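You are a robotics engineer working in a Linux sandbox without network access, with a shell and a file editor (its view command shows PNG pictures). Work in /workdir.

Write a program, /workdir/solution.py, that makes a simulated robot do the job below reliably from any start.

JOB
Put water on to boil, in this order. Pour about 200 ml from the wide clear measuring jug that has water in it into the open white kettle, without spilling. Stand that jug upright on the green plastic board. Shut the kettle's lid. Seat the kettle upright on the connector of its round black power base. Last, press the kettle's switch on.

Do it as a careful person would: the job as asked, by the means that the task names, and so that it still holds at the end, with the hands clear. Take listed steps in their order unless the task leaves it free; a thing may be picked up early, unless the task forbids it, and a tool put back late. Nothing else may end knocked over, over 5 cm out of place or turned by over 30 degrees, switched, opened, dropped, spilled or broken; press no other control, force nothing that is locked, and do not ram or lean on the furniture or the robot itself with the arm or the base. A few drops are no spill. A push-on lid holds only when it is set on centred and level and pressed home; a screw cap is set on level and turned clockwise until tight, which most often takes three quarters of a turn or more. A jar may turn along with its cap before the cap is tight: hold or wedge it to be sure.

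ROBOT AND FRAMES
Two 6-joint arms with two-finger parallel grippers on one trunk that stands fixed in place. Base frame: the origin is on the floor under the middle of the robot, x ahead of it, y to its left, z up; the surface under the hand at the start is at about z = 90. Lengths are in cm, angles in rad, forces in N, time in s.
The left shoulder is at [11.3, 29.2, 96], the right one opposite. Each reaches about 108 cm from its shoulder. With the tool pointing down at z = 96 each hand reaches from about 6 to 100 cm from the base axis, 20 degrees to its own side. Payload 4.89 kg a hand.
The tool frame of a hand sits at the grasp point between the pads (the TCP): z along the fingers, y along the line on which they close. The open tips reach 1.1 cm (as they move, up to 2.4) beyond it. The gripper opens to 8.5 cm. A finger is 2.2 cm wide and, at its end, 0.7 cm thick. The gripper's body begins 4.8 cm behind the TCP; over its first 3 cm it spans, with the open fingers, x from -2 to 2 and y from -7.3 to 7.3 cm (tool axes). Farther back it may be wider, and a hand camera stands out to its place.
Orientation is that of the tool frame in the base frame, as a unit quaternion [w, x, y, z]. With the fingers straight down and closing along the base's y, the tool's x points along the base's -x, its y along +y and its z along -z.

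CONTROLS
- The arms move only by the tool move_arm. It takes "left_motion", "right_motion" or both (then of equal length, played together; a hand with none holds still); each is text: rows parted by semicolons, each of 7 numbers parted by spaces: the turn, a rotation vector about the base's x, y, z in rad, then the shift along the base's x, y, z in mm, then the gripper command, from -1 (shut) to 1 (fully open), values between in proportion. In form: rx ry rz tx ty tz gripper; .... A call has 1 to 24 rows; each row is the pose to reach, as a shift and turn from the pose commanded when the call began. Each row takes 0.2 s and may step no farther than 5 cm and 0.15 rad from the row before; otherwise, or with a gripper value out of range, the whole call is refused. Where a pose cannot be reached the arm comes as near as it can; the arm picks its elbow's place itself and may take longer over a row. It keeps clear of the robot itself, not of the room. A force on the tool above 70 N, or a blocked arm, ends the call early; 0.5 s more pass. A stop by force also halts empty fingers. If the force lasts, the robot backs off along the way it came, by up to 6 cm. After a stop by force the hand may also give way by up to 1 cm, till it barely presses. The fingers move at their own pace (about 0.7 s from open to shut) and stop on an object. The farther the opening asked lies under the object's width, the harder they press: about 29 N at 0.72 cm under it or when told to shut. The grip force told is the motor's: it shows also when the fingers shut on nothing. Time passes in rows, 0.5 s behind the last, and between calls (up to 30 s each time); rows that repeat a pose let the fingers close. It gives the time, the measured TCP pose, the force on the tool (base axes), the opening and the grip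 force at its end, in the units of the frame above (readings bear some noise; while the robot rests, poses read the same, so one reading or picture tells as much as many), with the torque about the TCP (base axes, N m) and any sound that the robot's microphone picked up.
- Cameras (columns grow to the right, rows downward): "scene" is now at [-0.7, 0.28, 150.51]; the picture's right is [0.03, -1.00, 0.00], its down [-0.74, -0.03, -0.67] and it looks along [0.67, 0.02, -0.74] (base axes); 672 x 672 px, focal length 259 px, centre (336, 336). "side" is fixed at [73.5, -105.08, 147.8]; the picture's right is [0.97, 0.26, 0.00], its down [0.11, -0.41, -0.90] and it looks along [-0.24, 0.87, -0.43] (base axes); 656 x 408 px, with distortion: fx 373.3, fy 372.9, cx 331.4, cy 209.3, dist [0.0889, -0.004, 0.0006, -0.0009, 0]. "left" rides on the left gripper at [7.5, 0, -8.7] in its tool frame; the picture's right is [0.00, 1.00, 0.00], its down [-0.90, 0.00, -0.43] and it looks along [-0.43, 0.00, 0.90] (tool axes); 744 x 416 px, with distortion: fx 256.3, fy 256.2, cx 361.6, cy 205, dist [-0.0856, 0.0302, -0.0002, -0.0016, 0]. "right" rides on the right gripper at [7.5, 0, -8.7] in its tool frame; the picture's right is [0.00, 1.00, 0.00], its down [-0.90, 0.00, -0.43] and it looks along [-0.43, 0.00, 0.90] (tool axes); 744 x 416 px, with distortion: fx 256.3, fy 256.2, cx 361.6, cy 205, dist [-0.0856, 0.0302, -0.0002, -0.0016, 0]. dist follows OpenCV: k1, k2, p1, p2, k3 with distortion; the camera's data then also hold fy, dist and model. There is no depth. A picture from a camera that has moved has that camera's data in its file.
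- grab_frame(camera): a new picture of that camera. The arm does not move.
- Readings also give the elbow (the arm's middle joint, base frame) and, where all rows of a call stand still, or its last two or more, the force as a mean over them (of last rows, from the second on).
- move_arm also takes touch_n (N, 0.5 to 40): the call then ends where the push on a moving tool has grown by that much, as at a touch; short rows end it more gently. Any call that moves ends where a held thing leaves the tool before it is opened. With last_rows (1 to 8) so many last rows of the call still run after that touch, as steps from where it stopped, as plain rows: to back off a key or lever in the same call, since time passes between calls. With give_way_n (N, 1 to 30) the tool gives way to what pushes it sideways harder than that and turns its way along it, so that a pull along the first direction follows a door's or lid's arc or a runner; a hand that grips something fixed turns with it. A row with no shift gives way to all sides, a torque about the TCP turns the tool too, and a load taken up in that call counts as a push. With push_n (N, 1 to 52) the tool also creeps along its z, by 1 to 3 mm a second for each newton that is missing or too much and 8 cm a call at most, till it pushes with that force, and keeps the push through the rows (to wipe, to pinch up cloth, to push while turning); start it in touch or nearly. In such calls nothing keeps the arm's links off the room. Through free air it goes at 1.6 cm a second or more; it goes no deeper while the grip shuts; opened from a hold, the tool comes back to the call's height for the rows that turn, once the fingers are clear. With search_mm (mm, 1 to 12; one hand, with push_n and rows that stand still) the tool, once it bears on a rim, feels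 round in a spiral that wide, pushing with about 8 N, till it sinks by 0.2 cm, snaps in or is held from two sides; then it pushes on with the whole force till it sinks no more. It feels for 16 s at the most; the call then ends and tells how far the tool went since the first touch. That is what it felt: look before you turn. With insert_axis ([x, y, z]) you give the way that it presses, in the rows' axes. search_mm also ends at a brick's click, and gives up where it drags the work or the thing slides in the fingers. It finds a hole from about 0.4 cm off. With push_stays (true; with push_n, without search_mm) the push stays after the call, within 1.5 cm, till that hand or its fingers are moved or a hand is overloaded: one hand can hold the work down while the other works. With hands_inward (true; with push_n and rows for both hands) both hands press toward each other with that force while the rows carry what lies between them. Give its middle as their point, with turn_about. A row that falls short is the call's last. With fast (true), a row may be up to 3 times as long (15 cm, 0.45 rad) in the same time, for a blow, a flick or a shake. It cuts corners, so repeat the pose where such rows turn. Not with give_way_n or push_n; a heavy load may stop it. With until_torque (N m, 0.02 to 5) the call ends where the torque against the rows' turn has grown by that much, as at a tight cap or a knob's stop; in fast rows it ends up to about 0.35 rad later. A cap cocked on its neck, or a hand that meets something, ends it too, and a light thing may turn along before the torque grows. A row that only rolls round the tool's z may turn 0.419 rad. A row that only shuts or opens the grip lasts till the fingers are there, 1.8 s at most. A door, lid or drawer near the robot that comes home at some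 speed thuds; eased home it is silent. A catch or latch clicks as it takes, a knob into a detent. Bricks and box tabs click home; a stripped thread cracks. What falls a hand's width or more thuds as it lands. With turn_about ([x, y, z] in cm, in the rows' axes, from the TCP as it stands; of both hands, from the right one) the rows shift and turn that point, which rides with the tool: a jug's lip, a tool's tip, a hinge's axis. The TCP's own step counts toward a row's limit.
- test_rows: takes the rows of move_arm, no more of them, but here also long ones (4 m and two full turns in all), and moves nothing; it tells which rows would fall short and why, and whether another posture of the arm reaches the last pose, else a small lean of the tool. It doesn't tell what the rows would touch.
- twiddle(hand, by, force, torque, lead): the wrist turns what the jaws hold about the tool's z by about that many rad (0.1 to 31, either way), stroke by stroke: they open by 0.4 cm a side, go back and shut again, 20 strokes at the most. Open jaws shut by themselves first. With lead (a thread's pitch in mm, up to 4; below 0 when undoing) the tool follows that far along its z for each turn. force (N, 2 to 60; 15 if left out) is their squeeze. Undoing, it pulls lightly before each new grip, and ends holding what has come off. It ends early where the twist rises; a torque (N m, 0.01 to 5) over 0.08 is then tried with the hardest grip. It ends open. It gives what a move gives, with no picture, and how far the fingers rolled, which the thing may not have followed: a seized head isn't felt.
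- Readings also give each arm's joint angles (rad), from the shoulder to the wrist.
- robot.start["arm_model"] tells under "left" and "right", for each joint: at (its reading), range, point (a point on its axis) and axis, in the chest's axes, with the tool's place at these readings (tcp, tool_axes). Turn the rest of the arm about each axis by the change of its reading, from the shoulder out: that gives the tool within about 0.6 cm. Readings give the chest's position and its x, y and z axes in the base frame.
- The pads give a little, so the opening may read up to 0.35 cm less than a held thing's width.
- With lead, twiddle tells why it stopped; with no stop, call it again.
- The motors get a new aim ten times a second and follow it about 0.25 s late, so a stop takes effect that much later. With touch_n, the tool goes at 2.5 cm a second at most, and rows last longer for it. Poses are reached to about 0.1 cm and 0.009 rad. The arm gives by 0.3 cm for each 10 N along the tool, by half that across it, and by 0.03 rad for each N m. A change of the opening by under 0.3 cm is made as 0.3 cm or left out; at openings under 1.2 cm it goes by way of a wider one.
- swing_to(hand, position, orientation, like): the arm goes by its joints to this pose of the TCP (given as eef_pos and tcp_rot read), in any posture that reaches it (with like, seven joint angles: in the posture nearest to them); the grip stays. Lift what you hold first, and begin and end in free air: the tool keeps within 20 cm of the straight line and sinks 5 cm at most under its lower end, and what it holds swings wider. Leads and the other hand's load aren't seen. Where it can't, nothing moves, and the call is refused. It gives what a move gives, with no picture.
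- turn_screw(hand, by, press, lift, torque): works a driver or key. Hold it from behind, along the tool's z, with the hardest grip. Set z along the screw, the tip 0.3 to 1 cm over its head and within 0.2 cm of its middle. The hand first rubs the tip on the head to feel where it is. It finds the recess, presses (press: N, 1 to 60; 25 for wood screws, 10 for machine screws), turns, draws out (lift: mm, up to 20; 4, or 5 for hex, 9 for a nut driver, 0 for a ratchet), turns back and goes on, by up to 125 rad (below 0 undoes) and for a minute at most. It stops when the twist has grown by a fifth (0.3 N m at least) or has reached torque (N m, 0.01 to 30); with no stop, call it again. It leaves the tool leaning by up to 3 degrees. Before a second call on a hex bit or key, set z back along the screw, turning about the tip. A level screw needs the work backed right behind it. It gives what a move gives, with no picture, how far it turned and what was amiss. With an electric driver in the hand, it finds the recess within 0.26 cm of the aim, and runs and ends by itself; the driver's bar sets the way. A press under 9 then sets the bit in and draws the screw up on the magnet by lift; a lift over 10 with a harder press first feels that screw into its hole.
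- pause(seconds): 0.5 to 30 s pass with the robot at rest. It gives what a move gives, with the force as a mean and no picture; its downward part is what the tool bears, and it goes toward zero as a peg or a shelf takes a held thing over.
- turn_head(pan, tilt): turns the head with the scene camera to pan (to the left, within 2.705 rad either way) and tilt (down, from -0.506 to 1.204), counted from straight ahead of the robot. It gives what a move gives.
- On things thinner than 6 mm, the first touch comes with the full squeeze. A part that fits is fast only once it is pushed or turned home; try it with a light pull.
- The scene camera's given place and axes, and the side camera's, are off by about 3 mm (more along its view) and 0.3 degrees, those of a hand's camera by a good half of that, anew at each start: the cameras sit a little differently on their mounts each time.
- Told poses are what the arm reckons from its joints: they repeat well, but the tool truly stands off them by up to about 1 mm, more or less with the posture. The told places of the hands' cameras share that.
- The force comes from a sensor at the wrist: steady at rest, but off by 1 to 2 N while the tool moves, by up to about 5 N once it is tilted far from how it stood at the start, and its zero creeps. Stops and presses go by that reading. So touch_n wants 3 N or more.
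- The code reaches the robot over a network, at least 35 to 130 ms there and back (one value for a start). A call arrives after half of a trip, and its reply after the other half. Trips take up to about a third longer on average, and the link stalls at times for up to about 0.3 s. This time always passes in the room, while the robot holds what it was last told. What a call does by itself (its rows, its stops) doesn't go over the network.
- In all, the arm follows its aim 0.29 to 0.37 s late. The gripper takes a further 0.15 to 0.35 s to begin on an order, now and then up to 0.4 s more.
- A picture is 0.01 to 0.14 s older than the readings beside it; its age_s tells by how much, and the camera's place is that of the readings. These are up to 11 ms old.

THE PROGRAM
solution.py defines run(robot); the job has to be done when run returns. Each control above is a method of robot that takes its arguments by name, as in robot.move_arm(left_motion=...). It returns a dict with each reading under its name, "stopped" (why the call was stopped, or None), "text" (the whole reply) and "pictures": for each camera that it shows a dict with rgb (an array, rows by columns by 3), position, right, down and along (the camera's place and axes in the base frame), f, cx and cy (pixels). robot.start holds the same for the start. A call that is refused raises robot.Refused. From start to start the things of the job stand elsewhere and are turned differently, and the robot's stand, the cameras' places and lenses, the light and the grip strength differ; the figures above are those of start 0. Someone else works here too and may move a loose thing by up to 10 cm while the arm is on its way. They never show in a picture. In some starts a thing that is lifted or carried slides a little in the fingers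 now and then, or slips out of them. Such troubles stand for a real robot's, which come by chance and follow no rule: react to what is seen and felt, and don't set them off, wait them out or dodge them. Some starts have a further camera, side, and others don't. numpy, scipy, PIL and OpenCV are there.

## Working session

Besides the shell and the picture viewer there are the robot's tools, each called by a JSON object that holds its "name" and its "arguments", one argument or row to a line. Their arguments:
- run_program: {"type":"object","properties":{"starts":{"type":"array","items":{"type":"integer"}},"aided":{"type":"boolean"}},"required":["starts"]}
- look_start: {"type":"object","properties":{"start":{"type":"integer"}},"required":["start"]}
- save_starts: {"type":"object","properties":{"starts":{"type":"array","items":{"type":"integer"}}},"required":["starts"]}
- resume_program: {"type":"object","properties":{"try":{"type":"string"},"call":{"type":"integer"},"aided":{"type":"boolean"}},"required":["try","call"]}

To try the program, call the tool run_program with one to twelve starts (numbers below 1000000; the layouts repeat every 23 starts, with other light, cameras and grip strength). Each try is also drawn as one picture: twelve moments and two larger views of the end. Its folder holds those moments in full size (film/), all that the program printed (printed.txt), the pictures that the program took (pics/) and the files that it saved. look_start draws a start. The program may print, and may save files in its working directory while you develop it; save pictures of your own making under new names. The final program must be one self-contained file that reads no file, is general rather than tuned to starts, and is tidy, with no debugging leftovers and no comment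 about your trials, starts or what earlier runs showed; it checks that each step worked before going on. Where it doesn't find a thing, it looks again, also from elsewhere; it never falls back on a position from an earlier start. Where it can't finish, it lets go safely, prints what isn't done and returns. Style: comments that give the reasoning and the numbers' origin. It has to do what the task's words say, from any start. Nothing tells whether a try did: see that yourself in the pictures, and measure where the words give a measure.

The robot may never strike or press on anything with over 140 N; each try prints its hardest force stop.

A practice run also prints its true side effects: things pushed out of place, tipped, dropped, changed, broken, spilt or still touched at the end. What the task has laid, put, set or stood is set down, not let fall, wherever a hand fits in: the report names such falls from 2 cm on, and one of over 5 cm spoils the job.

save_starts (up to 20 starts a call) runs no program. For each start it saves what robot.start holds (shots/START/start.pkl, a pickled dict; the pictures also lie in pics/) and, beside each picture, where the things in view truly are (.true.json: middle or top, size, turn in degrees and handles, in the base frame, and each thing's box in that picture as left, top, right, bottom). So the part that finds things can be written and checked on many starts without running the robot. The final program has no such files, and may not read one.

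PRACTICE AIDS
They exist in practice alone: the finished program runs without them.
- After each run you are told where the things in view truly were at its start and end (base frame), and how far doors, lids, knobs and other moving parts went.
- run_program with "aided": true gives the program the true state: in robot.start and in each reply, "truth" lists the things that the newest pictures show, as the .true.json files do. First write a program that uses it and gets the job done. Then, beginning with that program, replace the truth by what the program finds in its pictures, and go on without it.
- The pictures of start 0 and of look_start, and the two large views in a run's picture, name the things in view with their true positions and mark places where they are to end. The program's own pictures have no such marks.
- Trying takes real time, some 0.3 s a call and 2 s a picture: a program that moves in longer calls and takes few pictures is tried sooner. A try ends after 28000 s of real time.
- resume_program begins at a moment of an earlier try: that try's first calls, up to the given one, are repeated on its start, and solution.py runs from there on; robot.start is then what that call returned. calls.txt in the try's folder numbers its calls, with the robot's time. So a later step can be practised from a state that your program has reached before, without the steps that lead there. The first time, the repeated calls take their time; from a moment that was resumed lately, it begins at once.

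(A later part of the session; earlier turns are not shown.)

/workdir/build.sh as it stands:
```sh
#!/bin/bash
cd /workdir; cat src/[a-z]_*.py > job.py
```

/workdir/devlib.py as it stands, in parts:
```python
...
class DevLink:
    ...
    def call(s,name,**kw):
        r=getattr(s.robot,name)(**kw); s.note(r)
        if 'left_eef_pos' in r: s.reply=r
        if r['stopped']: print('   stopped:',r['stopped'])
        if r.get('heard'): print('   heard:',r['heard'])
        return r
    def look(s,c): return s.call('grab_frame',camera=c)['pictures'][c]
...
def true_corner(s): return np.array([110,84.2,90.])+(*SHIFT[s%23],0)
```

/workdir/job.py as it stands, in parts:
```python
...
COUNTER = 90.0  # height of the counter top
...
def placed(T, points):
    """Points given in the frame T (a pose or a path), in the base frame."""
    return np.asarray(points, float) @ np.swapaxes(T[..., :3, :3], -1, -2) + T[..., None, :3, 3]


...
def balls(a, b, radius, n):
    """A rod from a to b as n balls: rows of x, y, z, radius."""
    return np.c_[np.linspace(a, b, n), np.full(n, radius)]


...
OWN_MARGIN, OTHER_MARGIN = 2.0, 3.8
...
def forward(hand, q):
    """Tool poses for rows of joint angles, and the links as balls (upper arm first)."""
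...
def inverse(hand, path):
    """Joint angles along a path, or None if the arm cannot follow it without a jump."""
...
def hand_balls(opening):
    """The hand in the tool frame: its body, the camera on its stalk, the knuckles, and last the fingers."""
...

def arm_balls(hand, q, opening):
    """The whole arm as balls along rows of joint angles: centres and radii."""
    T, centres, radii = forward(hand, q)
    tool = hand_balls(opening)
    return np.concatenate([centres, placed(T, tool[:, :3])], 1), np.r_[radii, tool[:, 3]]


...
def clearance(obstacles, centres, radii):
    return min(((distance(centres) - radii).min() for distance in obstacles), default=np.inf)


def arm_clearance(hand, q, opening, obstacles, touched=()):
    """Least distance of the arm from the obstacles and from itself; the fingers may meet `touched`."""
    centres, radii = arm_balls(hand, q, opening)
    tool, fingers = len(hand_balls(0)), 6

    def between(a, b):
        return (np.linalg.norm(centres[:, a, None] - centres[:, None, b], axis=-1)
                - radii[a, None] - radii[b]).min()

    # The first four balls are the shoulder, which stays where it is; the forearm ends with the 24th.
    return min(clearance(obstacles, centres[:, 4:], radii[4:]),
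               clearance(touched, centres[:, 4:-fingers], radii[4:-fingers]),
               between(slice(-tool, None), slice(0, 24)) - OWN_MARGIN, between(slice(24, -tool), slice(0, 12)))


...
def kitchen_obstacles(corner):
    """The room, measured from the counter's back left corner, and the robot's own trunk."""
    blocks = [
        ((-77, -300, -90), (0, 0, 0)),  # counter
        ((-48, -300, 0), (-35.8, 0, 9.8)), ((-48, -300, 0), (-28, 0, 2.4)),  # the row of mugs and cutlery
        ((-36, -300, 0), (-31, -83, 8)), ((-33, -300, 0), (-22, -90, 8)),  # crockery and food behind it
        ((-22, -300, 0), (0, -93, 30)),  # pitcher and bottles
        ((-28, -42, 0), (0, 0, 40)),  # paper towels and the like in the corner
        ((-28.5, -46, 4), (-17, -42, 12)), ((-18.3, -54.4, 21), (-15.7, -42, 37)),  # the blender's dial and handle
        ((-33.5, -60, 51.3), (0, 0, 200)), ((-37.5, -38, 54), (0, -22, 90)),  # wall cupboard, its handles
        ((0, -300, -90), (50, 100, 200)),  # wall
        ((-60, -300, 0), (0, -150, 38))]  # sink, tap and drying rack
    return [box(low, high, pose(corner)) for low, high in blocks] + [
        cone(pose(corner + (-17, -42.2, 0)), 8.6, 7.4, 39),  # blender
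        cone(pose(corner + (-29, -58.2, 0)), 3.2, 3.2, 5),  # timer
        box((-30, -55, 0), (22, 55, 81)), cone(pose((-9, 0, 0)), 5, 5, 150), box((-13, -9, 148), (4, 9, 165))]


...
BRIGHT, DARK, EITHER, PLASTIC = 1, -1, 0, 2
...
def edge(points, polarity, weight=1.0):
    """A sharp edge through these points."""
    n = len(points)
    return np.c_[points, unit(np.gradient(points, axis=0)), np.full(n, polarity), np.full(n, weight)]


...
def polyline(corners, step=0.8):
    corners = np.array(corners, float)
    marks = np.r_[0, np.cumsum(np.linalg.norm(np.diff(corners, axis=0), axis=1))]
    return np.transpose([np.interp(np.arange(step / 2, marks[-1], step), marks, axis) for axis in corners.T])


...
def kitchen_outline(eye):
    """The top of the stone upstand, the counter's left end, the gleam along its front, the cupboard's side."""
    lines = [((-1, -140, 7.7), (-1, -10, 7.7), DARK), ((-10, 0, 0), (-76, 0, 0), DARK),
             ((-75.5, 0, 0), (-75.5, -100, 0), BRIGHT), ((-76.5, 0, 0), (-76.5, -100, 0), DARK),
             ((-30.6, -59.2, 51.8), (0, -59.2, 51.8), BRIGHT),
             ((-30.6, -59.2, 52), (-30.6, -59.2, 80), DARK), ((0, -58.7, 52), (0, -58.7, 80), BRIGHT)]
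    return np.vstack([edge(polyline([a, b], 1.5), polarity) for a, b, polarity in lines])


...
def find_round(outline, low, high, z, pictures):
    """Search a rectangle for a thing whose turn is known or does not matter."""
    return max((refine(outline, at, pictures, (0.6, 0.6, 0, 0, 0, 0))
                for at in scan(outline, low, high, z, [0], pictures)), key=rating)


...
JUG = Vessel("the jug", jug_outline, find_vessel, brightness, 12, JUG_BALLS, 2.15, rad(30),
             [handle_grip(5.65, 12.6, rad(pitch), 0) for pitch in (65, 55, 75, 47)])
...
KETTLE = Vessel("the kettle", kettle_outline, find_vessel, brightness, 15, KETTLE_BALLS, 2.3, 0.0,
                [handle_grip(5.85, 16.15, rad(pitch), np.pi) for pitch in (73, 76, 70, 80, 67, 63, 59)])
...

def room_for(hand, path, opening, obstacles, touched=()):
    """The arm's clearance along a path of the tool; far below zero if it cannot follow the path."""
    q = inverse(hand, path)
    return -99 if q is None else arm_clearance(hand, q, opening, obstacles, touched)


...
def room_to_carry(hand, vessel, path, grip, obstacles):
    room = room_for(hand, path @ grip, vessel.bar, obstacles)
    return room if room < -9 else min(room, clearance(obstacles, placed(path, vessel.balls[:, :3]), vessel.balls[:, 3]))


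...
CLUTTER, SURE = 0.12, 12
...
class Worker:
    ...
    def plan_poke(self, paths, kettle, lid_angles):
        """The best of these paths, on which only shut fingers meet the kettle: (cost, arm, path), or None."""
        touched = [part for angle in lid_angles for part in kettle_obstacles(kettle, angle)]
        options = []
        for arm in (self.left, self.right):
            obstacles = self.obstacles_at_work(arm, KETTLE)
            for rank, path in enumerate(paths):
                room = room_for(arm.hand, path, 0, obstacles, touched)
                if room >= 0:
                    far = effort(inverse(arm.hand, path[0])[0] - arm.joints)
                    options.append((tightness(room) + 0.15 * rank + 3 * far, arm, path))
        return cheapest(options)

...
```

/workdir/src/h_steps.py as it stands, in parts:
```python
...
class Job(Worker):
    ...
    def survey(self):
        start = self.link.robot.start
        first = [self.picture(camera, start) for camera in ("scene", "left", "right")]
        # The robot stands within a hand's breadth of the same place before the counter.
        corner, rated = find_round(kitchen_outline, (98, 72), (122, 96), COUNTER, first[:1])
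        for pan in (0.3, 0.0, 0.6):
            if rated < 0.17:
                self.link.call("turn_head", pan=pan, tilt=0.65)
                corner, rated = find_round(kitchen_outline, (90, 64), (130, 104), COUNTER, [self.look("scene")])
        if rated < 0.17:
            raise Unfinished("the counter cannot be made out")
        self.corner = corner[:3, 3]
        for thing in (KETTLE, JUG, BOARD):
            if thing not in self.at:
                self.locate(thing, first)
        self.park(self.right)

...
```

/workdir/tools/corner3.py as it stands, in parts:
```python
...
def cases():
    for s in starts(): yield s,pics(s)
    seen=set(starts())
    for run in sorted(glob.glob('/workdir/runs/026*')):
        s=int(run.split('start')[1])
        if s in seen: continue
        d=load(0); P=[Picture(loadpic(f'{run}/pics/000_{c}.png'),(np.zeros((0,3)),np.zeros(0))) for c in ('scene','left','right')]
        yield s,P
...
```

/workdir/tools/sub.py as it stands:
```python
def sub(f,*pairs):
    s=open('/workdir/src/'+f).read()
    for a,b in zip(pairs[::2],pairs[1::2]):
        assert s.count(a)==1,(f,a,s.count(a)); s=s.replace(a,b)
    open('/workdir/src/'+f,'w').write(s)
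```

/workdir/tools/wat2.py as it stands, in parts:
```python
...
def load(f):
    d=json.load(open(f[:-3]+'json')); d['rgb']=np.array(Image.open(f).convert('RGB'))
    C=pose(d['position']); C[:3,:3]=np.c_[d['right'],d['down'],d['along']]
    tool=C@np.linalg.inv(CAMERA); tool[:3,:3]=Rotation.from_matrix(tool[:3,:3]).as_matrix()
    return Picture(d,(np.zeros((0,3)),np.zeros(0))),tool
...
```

View /workdir/viz/m1.png

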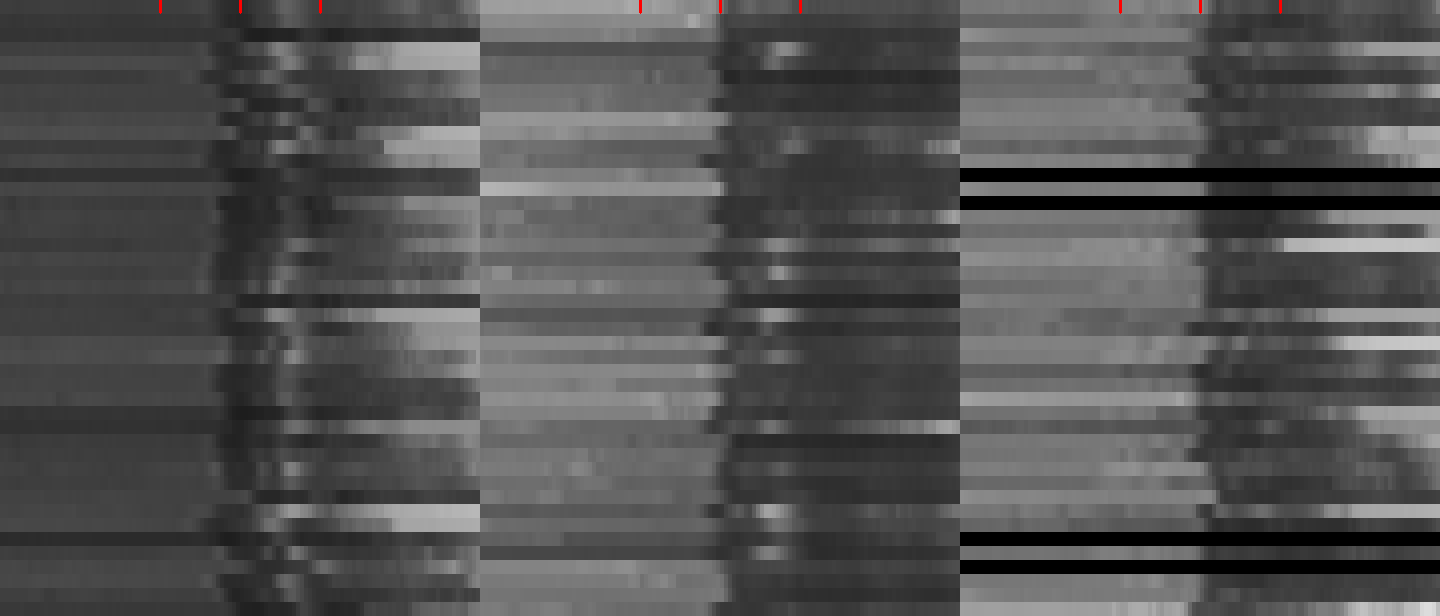

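```bash
cd /workdir; cat > tools/corner5.py <<'E'
from corner3 import *
def front(eye):
    lines=[((-10,0,0),(-76,0,0),DARK),((-76,0,0),(-76,-150,0),DARK),((-75.1,0,0),(-75.1,-150,0),BRIGHT)]
    return np.vstack([edge(polyline([a,b],1.5),p,w) for (a,b,p),w in zip(lines,(1,1,.5))])
def front2(eye):
    lines=[((-10,0,0),(-76,0,0),DARK),((-76,0,0),(-76,-150,0),DARK)]
    return np.vstack([edge(polyline([a,b],1.5),p) for (a,b,p) in lines])
R=[]
for s,P in cases():
    c=true_corner(s); a,r=find_round(kitchen_outline,(98,72),(122,96),COUNTER,P[:1]); o=[a[:2,3]-c[:2]]; rr=[r]
    b,r=find_round(kitchen_outline,(98,72),(122,96),COUNTER,P); o.append(b[:2,3]-c[:2]); rr.append(r)
    for f in (front,front2):
        b,r=find_round(f,a[:2,3]-4,a[:2,3]+4,COUNTER,P[1:]); o.append(b[:2,3]-c[:2]); rr.append(r)
    R.append(o); print(s,*np.round(o,1),np.round(rr,2))
print(np.mean(R,0),np.min(R,0),np.max(R,0))
E
cd tools; OMP_NUM_THREADS=1 python corner5.py
```

```text
0 [-0.2  0.1] [ 0.4 -0.1] [-0.1 -0.1] [-0.  -0.1] [0.27 0.21 0.21 0.28]
1 [-0.1  0.8] [ 0.3 -0.4] [-0.2 -0.5] [-0.2 -0.5] [0.29 0.22 0.29 0.38]
2 [0.9 1. ] [0.5 0.2] [-0.1  0.1] [-0.1  0.1] [0.24 0.22 0.29 0.39]
3 [-0.4 -0.1] [0.3 0.1] [-0.1 -0. ] [-0.1 -0. ] [0.27 0.24 0.25 0.31]
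4 [0.2 1. ] [0.1 0. ] [-0.4 -0.5] [-0.4 -0.5] [0.25 0.22 0.3  0.39]
6 [-0.6 -0. ] [ 0.3 -0.1] [-0.2 -0.1] [-0.2 -0.1] [0.35 0.21 0.26 0.35]
9 [0. 0.] [0.4 0. ] [-0.1 -0.2] [-0.  -0.2] [0.33 0.28 0.34 0.43]
10 [2.6 0.3] [ 0.2 -0.1] [-0.4 -0.8] [-0.4 -0.8] [0.26 0.18 0.33 0.44]
11 [-0.2 -0. ] [0.5 0.1] [-0.  -0.4] [-0.  -0.4] [0.33 0.23 0.26 0.34]
13 [0.4 0.1] [0.4 0. ] [-0.1 -0.1] [-0.1 -0.1] [0.22 0.25 0.3  0.39]
14 [ 0.1 -0.3] [ 0.3 -0.2] [-0.  -0.1] [-0.  -0.1] [0.3  0.25 0.25 0.32]
15 [-0.6 -0. ] [-0.5  0. ] [-0.3  0.1] [-0.3  0.1] [0.35 0.21 0.27 0.36]
16 [-0.1 -0.2] [ 0.3 -0.2] [-0.2 -0.3] [-0.2 -0.3] [0.34 0.27 0.24 0.32]
17 [0.6 0.7] [ 0.5 -0.2] [ 0.  -0.3] [ 0.  -0.3] [0.24 0.22 0.33 0.45]
18 [-0.2 -0.2] [-0.1 -0.2] [ 0.2 -0.2] [ 0.2 -0.2] [0.33 0.26 0.21 0.29]
19 [ 0.  -0.1] [ 0.1 -0.2] [-0.3  0.7] [-0.3  0.7] [0.29 0.21 0.25 0.33]
20 [0.3 0.7] [0.4 0.4] [-0.1 -0.1] [-0.1 -0.1] [0.27 0.23 0.33 0.44]
21 [-0.1  0.2] [ 0.5 -0.2] [-0.  -0.2] [-0.  -0.2] [0.31 0.23 0.21 0.27]
22 [-0.2  0.7] [ 0.2 -0.4] [-0.3 -0.4] [-0.3 -0.4] [0.28 0.2  0.28 0.37]
23 [-0.2  0.4] [0.  0.4] [-0.1  0.1] [-0.   0.2] [0.35 0.25 0.22 0.29]
24 [-0.4  0.1] [ 0.4 -0.5] [-0.  -0.6] [-0.  -0.6] [0.33 0.22 0.3  0.4 ]
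25 [ 0.4 -0.4] [ 0.5 -0.2] [-0. -0.] [-0.  0.] [0.27 0.23 0.34 0.45]
26 [-0.   0.1] [0.1 0. ] [-0.3 -0. ] [ 1.8 -0. ] [0.21 0.23 0.21 0.26]
27 [2.1 0.9] [-0.1  0.4] [-0.5  0.1] [-0.5  1. ] [0.29 0.22 0.3  0.4 ]
28 [0.2 0.4] [0.6 0.3] [-0.   0.3] [-0.   0.3] [0.25 0.22 0.24 0.32]
29 [0.  0.1] [ 0.5 -0.1] [-0.1 -0.7] [-0.1 -0.6] [0.3  0.23 0.21 0.27]
32 [-0.2  0.5] [0.3 0.4] [ 0. -0.] [ 0.1 -0. ] [0.31 0.22 0.22 0.3 ]
33 [0.1 0.1] [0.2 0.1] [-0.2  0.1] [-0.2  0.1] [0.32 0.29 0.33 0.44]
34 [-0.1 -0.5] [0.3 0.1] [-0.2  0.1] [-0.2  0.1] [0.27 0.24 0.31 0.41]
36 [ 0.1 -0.3] [ 0.2 -0.2] [-0.3 -0. ] [-0.3 -0. ] [0.27 0.25 0.36 0.48]
37 [ 0.5 -0. ] [ 0.4 -0.1] [-0.6 -0.6] [-0.6 -0.5] [0.25 0.17 0.17 0.22]
38 [-0.2  0. ] [0.4 0.2] [-0.1 -0.6] [-0.  -0.6] [0.35 0.23 0.27 0.36]
39 [-0.2  0.2] [0.1 0.2] [-0.3 -0.2] [-0.2 -0.2] [0.29 0.19 0.21 0.27]
46 [ 0.  -0.3] [0.4 0.1] [-0.1  0.2] [-0.1  0.2] [0.29 0.2  0.23 0.29]
47 [2.1 1.6] [0.4 0.1] [-0.1 -0.1] [-0.1 -0.1] [0.22 0.18 0.25 0.33]
48 [0.7 0.7] [0.7 0.2] [ 0.3 -0.7] [ 0.3 -0.6] [0.31 0.17 0.25 0.32]
49 [-0.2 -0. ] [0.  0.1] [-0.4  0. ] [-0.4  0. ] [0.19 0.21 0.26 0.31]
50 [-0.6  0.1] [0.5 0.3] [-0.  -0.4] [-0.  -0.4] [0.29 0.18 0.31 0.38]
51 [ 0.1 -0.5] [ 0.2 -0.4] [-0.2  0.4] [-0.2  0.4] [0.27 0.17 0.22 0.29]
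52 [0.  0.1] [0.2 0.3] [-0.2  0.5] [-0.2  0.6] [0.31 0.21 0.21 0.25]
55 [2.9 0.5] [ 0.7 -0.3] [-0.2 -0.2] [-0.1 -0.3] [0.21 0.16 0.28 0.35]
56 [-0.2 -1.4] [ 0.4 -0. ] [-0.  0.] [-0.  0.] [0.28 0.17 0.33 0.43]
57 [-0.  -0.3] [ 0.5 -0.1] [-0.  0.] [0. 0.] [0.28 0.19 0.26 0.34]
59 [2.3 1.3] [0.1 0.7] [-0.4 -0.3] [-0.4 -0.3] [0.29 0.21 0.34 0.45]
[[ 0.27  0.19]
 [ 0.3   0.01]
 [-0.16 -0.13]
 [-0.1  -0.11]] [[-0.62 -1.36]
 [-0.47 -0.54]
 [-0.59 -0.85]
 [-0.55 -0.85]] [[2.87 1.63]
 [0.68 0.7 ]
 [0.29 0.7 ]
 [1.77 1.03]]
```

```bash
cd /workdir; grep -n "70\b\|leant\|blocked" runs/026_start21/printed.txt runs/026_start51/printed.txt | cut -c1-220 | head; python - <<'E'
import sys,json; sys.path[:0]=['/workdir/tools','/workdir']
from devlib import *
for run in ('026_start21','026_start51','026_start50','026_start52','026_start48','026_start55'):
    M=json.load(open(f'runs/{run}/meta.json')); o=[]
    for m in M:
        if m['held'] and m['camera']==m['holder']:
            h=m['holder']; q=np.delete(m['r'][h+'_joint angles'],2)[None]; c,r=arm_balls(h,q,2); v=JUG if 'jug' in m['held'] else KETTLE
            at=np.array(m['at'][m['held']]); p=placed(at,v.balls[:,:3]); d=np.linalg.norm(p[:,None]-c[0,:24],axis=2)-r[:24]-v.balls[:,3:]
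            if d.min()<6: o.append(f"{m['n']}:{d.min():.1f}@{d.min(0).argmin()}")
    print(run,*o)
E
```

```text
runs/026_start21/printed.txt:28:[40] t=170.4   spot jug lower/locate 1 [44.8 62.8 90. ] y-170 t0.0 err [-0.03  0.18  0.05] [ 0.  0. -1.] ev 37
runs/026_start21/printed.txt:29:[40] t=170.4 stood down True
runs/026_start21/printed.txt:30:[43] t=174.0   spot jug look_closely/locate 2 [44.8 62.9 90. ] y-170 t0.0 err [-0.05  0.08  0.05] [ 0.  0. -1.] ev 38
runs/026_start21/printed.txt:35:[54] t=197.3   hold [41.2 62.8 94. ] y170 t0.4 err [ 0.11 -0.06  0.08] [-0.4  0.1  0.5] grip [ 7.55 12.49] 64.8 2.13
runs/026_start21/printed.txt:45:[70] t=234.4   spot kettle carry/watch 2 [50.2 50.4 90. ] y-86 t0.0 err [-0.07  0.    0.  ] [ 0.   0.  -0.1] ev 20
runs/026_start21/printed.txt:65:   [101] FELL SHORT left [-1.25 -0.61  2.11  1.08  1.37  0.43] [ 27.72  49.89 107.87] goal [ 27.4   49.14 107.16] [[-1.25 -0.61  2.13  1.07  1.38  0.43]] | ['right_eef_pos: [42.07, -73.3, 
runs/026_start21/printed.txt:68:   [102] FELL SHORT left [-0.67 -0.69  2.22  1.18  1.16  0.95] [ 31.1   32.22 106.18] goal [ 31.53  33.29 107.16] [[-0.67 -0.71  2.2   1.19  1.17  0.95]] | ['right_eef_pos: [42.07, -73.3, 
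runs/026_start21/printed.txt:93:[138] t=392.4   spot kettle look_closely/locate 2 [50.3 50.5 90. ] y-87 t0.0 err [-0.18  0.14  0.  ] [ 0.   0.  -0.3] ev 70
runs/026_start21/printed.txt:104:[165] t=461.8 carry to None [95.95 21.31 94.61] -170 route 34 z 104.0
runs/026_start21/printed.txt:106:[169] t=470.1   hold [ 63.7  28.3 104.5] y-127 t0.6 err [ 0.24  0.09 -0.03] [ 0.2 -0.5 -0.6] grip [ 7.68 16.2 ] 73.4 2.4
026_start21 29:-0.6@2 32:-4.2@2 100:-0.8@2
026_start51 41:-2.0@2 43:0.6@2
026_start50
026_start52
026_start48 35:5.2@1
026_start55
```

```bash
cd /workdir; python - <<'E'
import sys; sys.path[:0]=['/workdir/tools']
from sub import sub
sub('b_arm.py',
'''def arm_clearance(hand, q, opening, obstacles, touched=()):
    """Least distance of the arm from the obstacles and from itself; the fingers may meet `touched`."""
    centres, radii = arm_balls(hand, q, opening)
    tool, fingers = len(hand_balls(0)), 6

    def between(a, b):
        return (np.linalg.norm(centres[:, a, None] - centres[:, None, b], axis=-1)
                - radii[a, None] - radii[b]).min()

    # The first four balls are the shoulder, which stays where it is; the forearm ends with the 24th.
    return min(clearance(obstacles, centres[:, 4:], radii[4:]),
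               clearance(touched, centres[:, 4:-fingers], radii[4:-fingers]),
               between(slice(-tool, None), slice(0, 24)) - OWN_MARGIN, between(slice(24, -tool), slice(0, 12)))
''','''def arm_clearance(hand, q, opening, obstacles, touched=(), load=np.zeros((0, 4))):
    """Least distance of the arm, and of a `load` of balls in its tool frame, from the obstacles and from
    the arm itself. The fingers may meet `touched`."""
    centres, radii = arm_balls(hand, q, opening, load)
    # The first 4 balls are the shoulder, which stays where it is. The upper arm ends with the 12th, the
    # forearm with the 24th, the wrist with the 31st, and the hand, but for its fingers, with the 41st.
    bare = slice(4, 41)

    def between(a, b):
        return (np.linalg.norm(centres[:, a, None] - centres[:, None, b], axis=-1)
                - radii[a, None] - radii[b]).min(initial=np.inf)

    return min(clearance(obstacles, centres[:, 4:], radii[4:]), clearance(touched, centres[:, bare], radii[bare]),
               between(slice(31, 47), slice(0, 24)) - OWN_MARGIN, between(slice(24, 31), slice(0, 12)),
               between(slice(47, None), slice(0, 12)) - OWN_MARGIN / 2)
''',
'''def arm_balls(hand, q, opening):
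    """The whole arm as balls along rows of joint angles: centres and radii."""
    T, centres, radii = forward(hand, q)
    tool = hand_balls(opening)
''','''def arm_balls(hand, q, opening, load=np.zeros((0, 4))):
    """The whole arm as balls along rows of joint angles: centres and radii."""
    T, centres, radii = forward(hand, q)
    tool = np.vstack([hand_balls(opening), load])
''')
sub('e_plans.py','''def room_for(hand, path, opening, obstacles, touched=()):
    """The arm's clearance along a path of the tool; far below zero if it cannot follow the path."""
    q = inverse(hand, path)
    return -99 if q is None else arm_clearance(hand, q, opening, obstacles, touched)
''','''def room_for(hand, path, opening, obstacles, **options):
    """The arm's clearance along a path of the tool; far below zero if it cannot follow the path."""
    q = inverse(hand, path)
    return -99 if q is None else arm_clearance(hand, q, opening, obstacles, **options)
''','''    room = room_for(hand, path @ grip, vessel.bar, obstacles)
    return room if room < -9 else min(room, clearance(obstacles, placed(path, vessel.balls[:, :3]), vessel.balls[:, 3]))
''','''    load = np.c_[placed(np.linalg.inv(grip), vessel.balls[:, :3]), vessel.balls[:, 3]]
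    return room_for(hand, path @ grip, vessel.bar, obstacles, load=load)
''')
sub('g_job.py','room_for(arm.hand, path, 0, obstacles, touched)','room_for(arm.hand, path, 0, obstacles, touched=touched)')
sub('c_things.py','''        ((-33.5, -60, 51.3), (0, 0, 200)), ((-37.5, -38, 54), (0, -22, 90)),  # wall cupboard, its handles
''','''        # The wall cupboard and its handles, 2 cm larger: the wrist's housing has corners that the balls miss.
        ((-34.7, -61, 50), (0, 0, 200)), ((-38.5, -39, 53), (0, -21, 90)),
''')
sub('d_vision.py','''             ((-75.5, 0, 0), (-75.5, -100, 0), BRIGHT), ((-76.5, 0, 0), (-76.5, -100, 0), DARK),''',
'''             ((-75.1, 0, 0), (-75.1, -130, 0), BRIGHT), ((-76.1, 0, 0), (-76.1, -130, 0), DARK),''')
E
./build.sh; python - <<'E'
import sys; sys.path[:0]=['/workdir/tools','/workdir']
from job import *
print(len(hand_balls(0)), arm_balls('left',np.zeros((1,6)),1)[1].shape)
E
cat > tools/corner5.py <<'E'
from corner3 import *
R=[]
for s,P in cases():
    c=true_corner(s); b,r=find_round(kitchen_outline,(98,72),(122,96),COUNTER,P)
    f=[find_round(kitchen_outline,c[:2]+d,c[:2]+d+24,COUNTER,P)[1] for d in (np.array((6,6)),np.array((-30,-30)))]
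    R.append([*(b[:2,3]-c[:2]),r,*f]); 
print(np.mean(R,0),np.min(R,0),np.max(R,0)); print(np.sort(np.array(R)[:,2]))
E
cd tools; export OMP_NUM_THREADS=1; python corner5.py & (timeout 560 python mockjob.py 2 28 14 18 21 20 | cut -c1-700); wait
```

```text
16 (47,)
[-0.09 -0.02  0.2   0.05  0.08] [-0.47 -0.62  0.14  0.02  0.05] [0.36 0.88 0.28 0.08 0.18]
[0.14 0.15 0.15 0.16 0.17 0.17 0.17 0.18 0.18 0.18 0.18 0.18 0.18 0.18 0.18 0.19 0.19 0.19 0.19 0.19 0.2  0.2  0.2  0.2  0.2  0.21 0.21 0.21 0.21 0.21 0.21 0.21 0.22 0.22 0.22 0.22 0.22 0.22 0.22
 0.23 0.23 0.24 0.27 0.28]
2 [41.  9.] -150 [45. 41.] -97 ('take jug left 65^; to 55,60 y61 n46 z107 x21 hi7 lowtip0; to 44,-36 y45 n47 z107 x44 hi27 lowtip0; poke left 1; take kettle left 67v; to 94,4 y190 n38 z104 x45 hi0 lowtip0; poke left 4', 142, 60, 339.3) 75
28 [ 43. -15.] 171 [44. 25.] -36 ('take jug left 65^; to 36,45 y111 n80 z107 x36 hi35 lowtip0; to 46,-46 y75 n59 z107 x36 hi29 lowtip0; poke left 1; take kettle left 63v; to 99,16 y200 n30 z102 x44 hi0 lowtip0; poke left 21', 151, 67, 358.5) 48
14 [45.  1.] -87 [49. 23.] -5 ('take jug left 65^; to 33,9 y219 n15 z107 x33 hi4 lowtip0; to 50,-34 y150 n25 z107 x33 hi4 lowtip0; poke left 3; take kettle left 73^; to 51,23 y330 n8 z93 x49 hi0 lowtip0; take kettle left 63v; to 103,18 y190 n29 z102 x51 hi0 lowtip0; poke left 21', 135, 52, 318.6) 13
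18 [46. -8.] -166 [42. 22.] 0 ('take jug left 65^; to 27,8 y224 n16 z107 x27 hi4 lowtip0; to 49,-41 y135 n27 z107 x27 hi4 lowtip0; poke left 2; take kettle left 73^; to 46,22 y30 n9 z93 x42 hi0 lowtip0; take kettle left 67v; to 96,4 y180 n32 z104 x46 hi0 lowtip0; poke left 5', 141, 55, 325.5) 19
21 [40. -3.] 43 [42. 43.] -18 ('take jug left 65^; to 33,62 y118 n51 z107 x33 hi30 lowtip0; to 44,-34 y75 n62 z107 x33 hi26 lowtip0; poke left 2; take kettle left 70v; to 96,21 y190 n34 z104 x42 hi0 lowtip0; poke left 12', 141, 61, 337.1) 91
20 [42. 15.] 121 [47. 39.] 111 ('take jug left 65^; to 47,18 y269 n41 z107 x42 hi7 lowtip0; to 49,-31 y150 n25 z107 x47 hi4 lowtip0; poke left 3; take kettle left 67v; to 98,26 y200 n33 z104 x47 hi0 lowtip0; poke left 32', 130, 51, 315.0) 18
```

```bash
cd /workdir; python - <<'E'
import sys; sys.path[:0]=['/workdir/tools']
from sub import sub
sub('h_steps.py','''        corner, rated = find_round(kitchen_outline, (98, 72), (122, 96), COUNTER, first[:1])
        for pan in (0.3, 0.0, 0.6):
            if rated < 0.17:
                self.link.call("turn_head", pan=pan, tilt=0.65)
                corner, rated = find_round(kitchen_outline, (90, 64), (130, 104), COUNTER, [self.look("scene")])
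        if rated < 0.17:
''','''        corner, rated = find_round(kitchen_outline, (98, 72), (122, 96), COUNTER, first)
        for pan in (0.3, 0.0, 0.6):
            if rated < CLUTTER:
                self.link.call("turn_head", pan=pan, tilt=0.65)
                pictures = [self.look("scene"), *first[1:]]
                corner, rated = find_round(kitchen_outline, (90, 64), (130, 104), COUNTER, pictures)
        if rated < CLUTTER:
''')
E
./build.sh; cd tools; export OMP_NUM_THREADS=1; (timeout 560 python mockjob.py 0 1 3 4 6 9 10 | cut -c1-500) & (timeout 560 python mockjob.py 11 13 15 16 17 19 22 | cut -c1-500); wait
```

```text
0 [39.  4.] -85 [48. 34.] 110 ('take jug left 65^; to 48,13 y268 n11 z107 x39 hi4 lowtip0; to 44,-37 y135 n27 z107 x44 hi4 lowtip0; poke left 2; take kettle left 63v; to 99,18 y210 n32 z104 x48 hi0 lowtip0; poke left 7', 122, 47, 294.4) 16
1 [42.  2.] -33 [48. 22.] 94 ('take jug left 65^; to 45,1 y263 n16 z107 x42 hi4 lowtip0; to 44,-34 y135 n26 z107 x44 hi4 lowtip0; poke left 2; take kettle left 67v; to 97,12 y190 n30 z104 x48 hi0 lowtip0; poke left 4', 118, 45, 282.8) 14
3 [49. 16.] -66 [46. 51.] 67 ('take jug left 65^; to 54,31 y291 n13 z107 x49 hi4 lowtip0; to 50,-29 y45 n30 z107 x50 hi4 lowtip0; poke left 2; take kettle left 70v; to 99,11 y180 n39 z104 x46 hi0 lowtip0; poke left 3', 122, 48, 291.7) 13
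4 [ 51. -12.] 174 [50. 20.] 100 ('take jug left 65^; to 45,-1 y258 n20 z107 x45 hi4 lowtip0; to 54,-41 y150 n23 z107 x45 hi4 lowtip0; poke left 2; take kettle left 67v; to 98,4 y180 n31 z104 x50 hi0 lowtip0; poke left 3', 121, 47, 291.1) 16
6 [42. 13.] -18 [49. 41.] 179 ('take jug left 65^; to 64,26 y315 n15 z107 x42 hi6 lowtip0; to 44,-30 y45 n33 z107 x44 hi9 lowtip0; poke left 2; take kettle left 73v; to 93,11 y180 n34 z104 x49 hi0 lowtip0; poke left 3', 122, 47, 294.2) 21
9 [48.  1.] 164 [44. 34.] -84 ('take jug left 65^; to 57,51 y52 n47 z107 x48 hi37 lowtip0; to 48,-41 y60 n47 z107 x48 hi24 lowtip0; poke left 2; take kettle left 67v; to 98,8 y190 n35 z104 x44 hi0 lowtip0; poke left 4', 137, 59, 324.9) 52
10 [46. -3.] -17 [46. 25.] -134 ('take jug left 75^; to 46,-3 y0 n7 z93 x46 hi0 lowtip0; take jug left 65^; to 68,25 y2 n22 z107 x46 hi17 lowtip0; to 49,-36 y60 n34 z107 x49 hi14 lowtip0; poke left 1; take kettle left 67v; to 98,14 y190 n31 z104 x46 hi0 lowtip0; poke left 10', 142, 56, 329.7) 51
11 [40. -6.] -38 [43. 14.] 166 ('take jug right 65^; to 64,9 y346 n18 z107 x40 hi12 lowtip0; to 42,-41 y345 n30 z107 x42 hi12 lowtip0; poke left 3; take kettle left 67v; to 92,4 y180 n30 z104 x43 hi0 lowtip0; poke left 9', 124, 49, 293.4) 19
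13 [49. -5.] 1 [43. 20.] -99 ('take jug left 65^; to 59,33 y37 n30 z107 x49 hi28 lowtip5; to 49,-36 y90 n33 z107 x49 hi15 lowtip0; poke left 1; take kettle left 67v; to 98,18 y190 n32 z104 x43 hi0 lowtip0; poke left 21', 126, 51, 298.8) 49
15 [43. -8.] -79 [45. 35.] -84 ('take jug left 75^; to 46,-8 y240 n11 z94 x43 hi0 lowtip0; take jug left 65^; to 58,52 y52 n51 z107 x46 hi20 lowtip0; to 49,-41 y75 n48 z107 x49 hi24 lowtip0; poke left 1; take kettle left 73v; to 92,6 y180 n35 z104 x45 hi0 lowtip0; poke left 7', 159, 67, 373.3) 136
16 [ 46. -14.] 95 [47. 24.] -166 ('take jug right 65^; to 46,-14 y60 n10 z93 x46 hi0 lowtip0; take jug left 65^; to 65,13 y330 n27 z107 x46 hi10 lowtip0; to 46,-43 y75 n33 z107 x46 hi9 lowtip0; poke left 2; take kettle left 67v; to 95,1 y180 n33 z104 x47 hi0 lowtip0; poke left 6', 150, 59, 360.6) 36
17 [39. -7.] 173 [46. 24.] -122 ('take jug left 65^; to 65,32 y25 n46 z107 x39 hi38 lowtip0; to 44,-36 y60 n36 z107 x44 hi20 lowtip0; poke left 1; take kettle left 70v; to 90,7 y200 n30 z104 x46 hi0 lowtip0; poke left 7', 135, 57, 319.1) 56
19 [41.  0.] 2 [43. 46.] 73 ('take jug left 65^; to 49,26 y286 n19 z107 x41 hi4 lowtip0; to 49,-36 y60 n31 z107 x49 hi4 lowtip0; poke left 2; take kettle left 67v; to 95,6 y180 n39 z104 x43 hi0 lowtip0; poke left 3', 126, 50, 301.9) 22
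22 [46. -1.] 133 [48. 39.] 128 ('take jug left 65^; to 50,18 y275 n43 z107 x46 hi4 lowtip0; to 49,-36 y135 n29 z107 x49 hi4 lowtip0; poke left 3; take kettle left 67v; to 97,11 y190 n35 z104 x48 hi0 lowtip0; poke left 3', 131, 53, 319.7) 25
```

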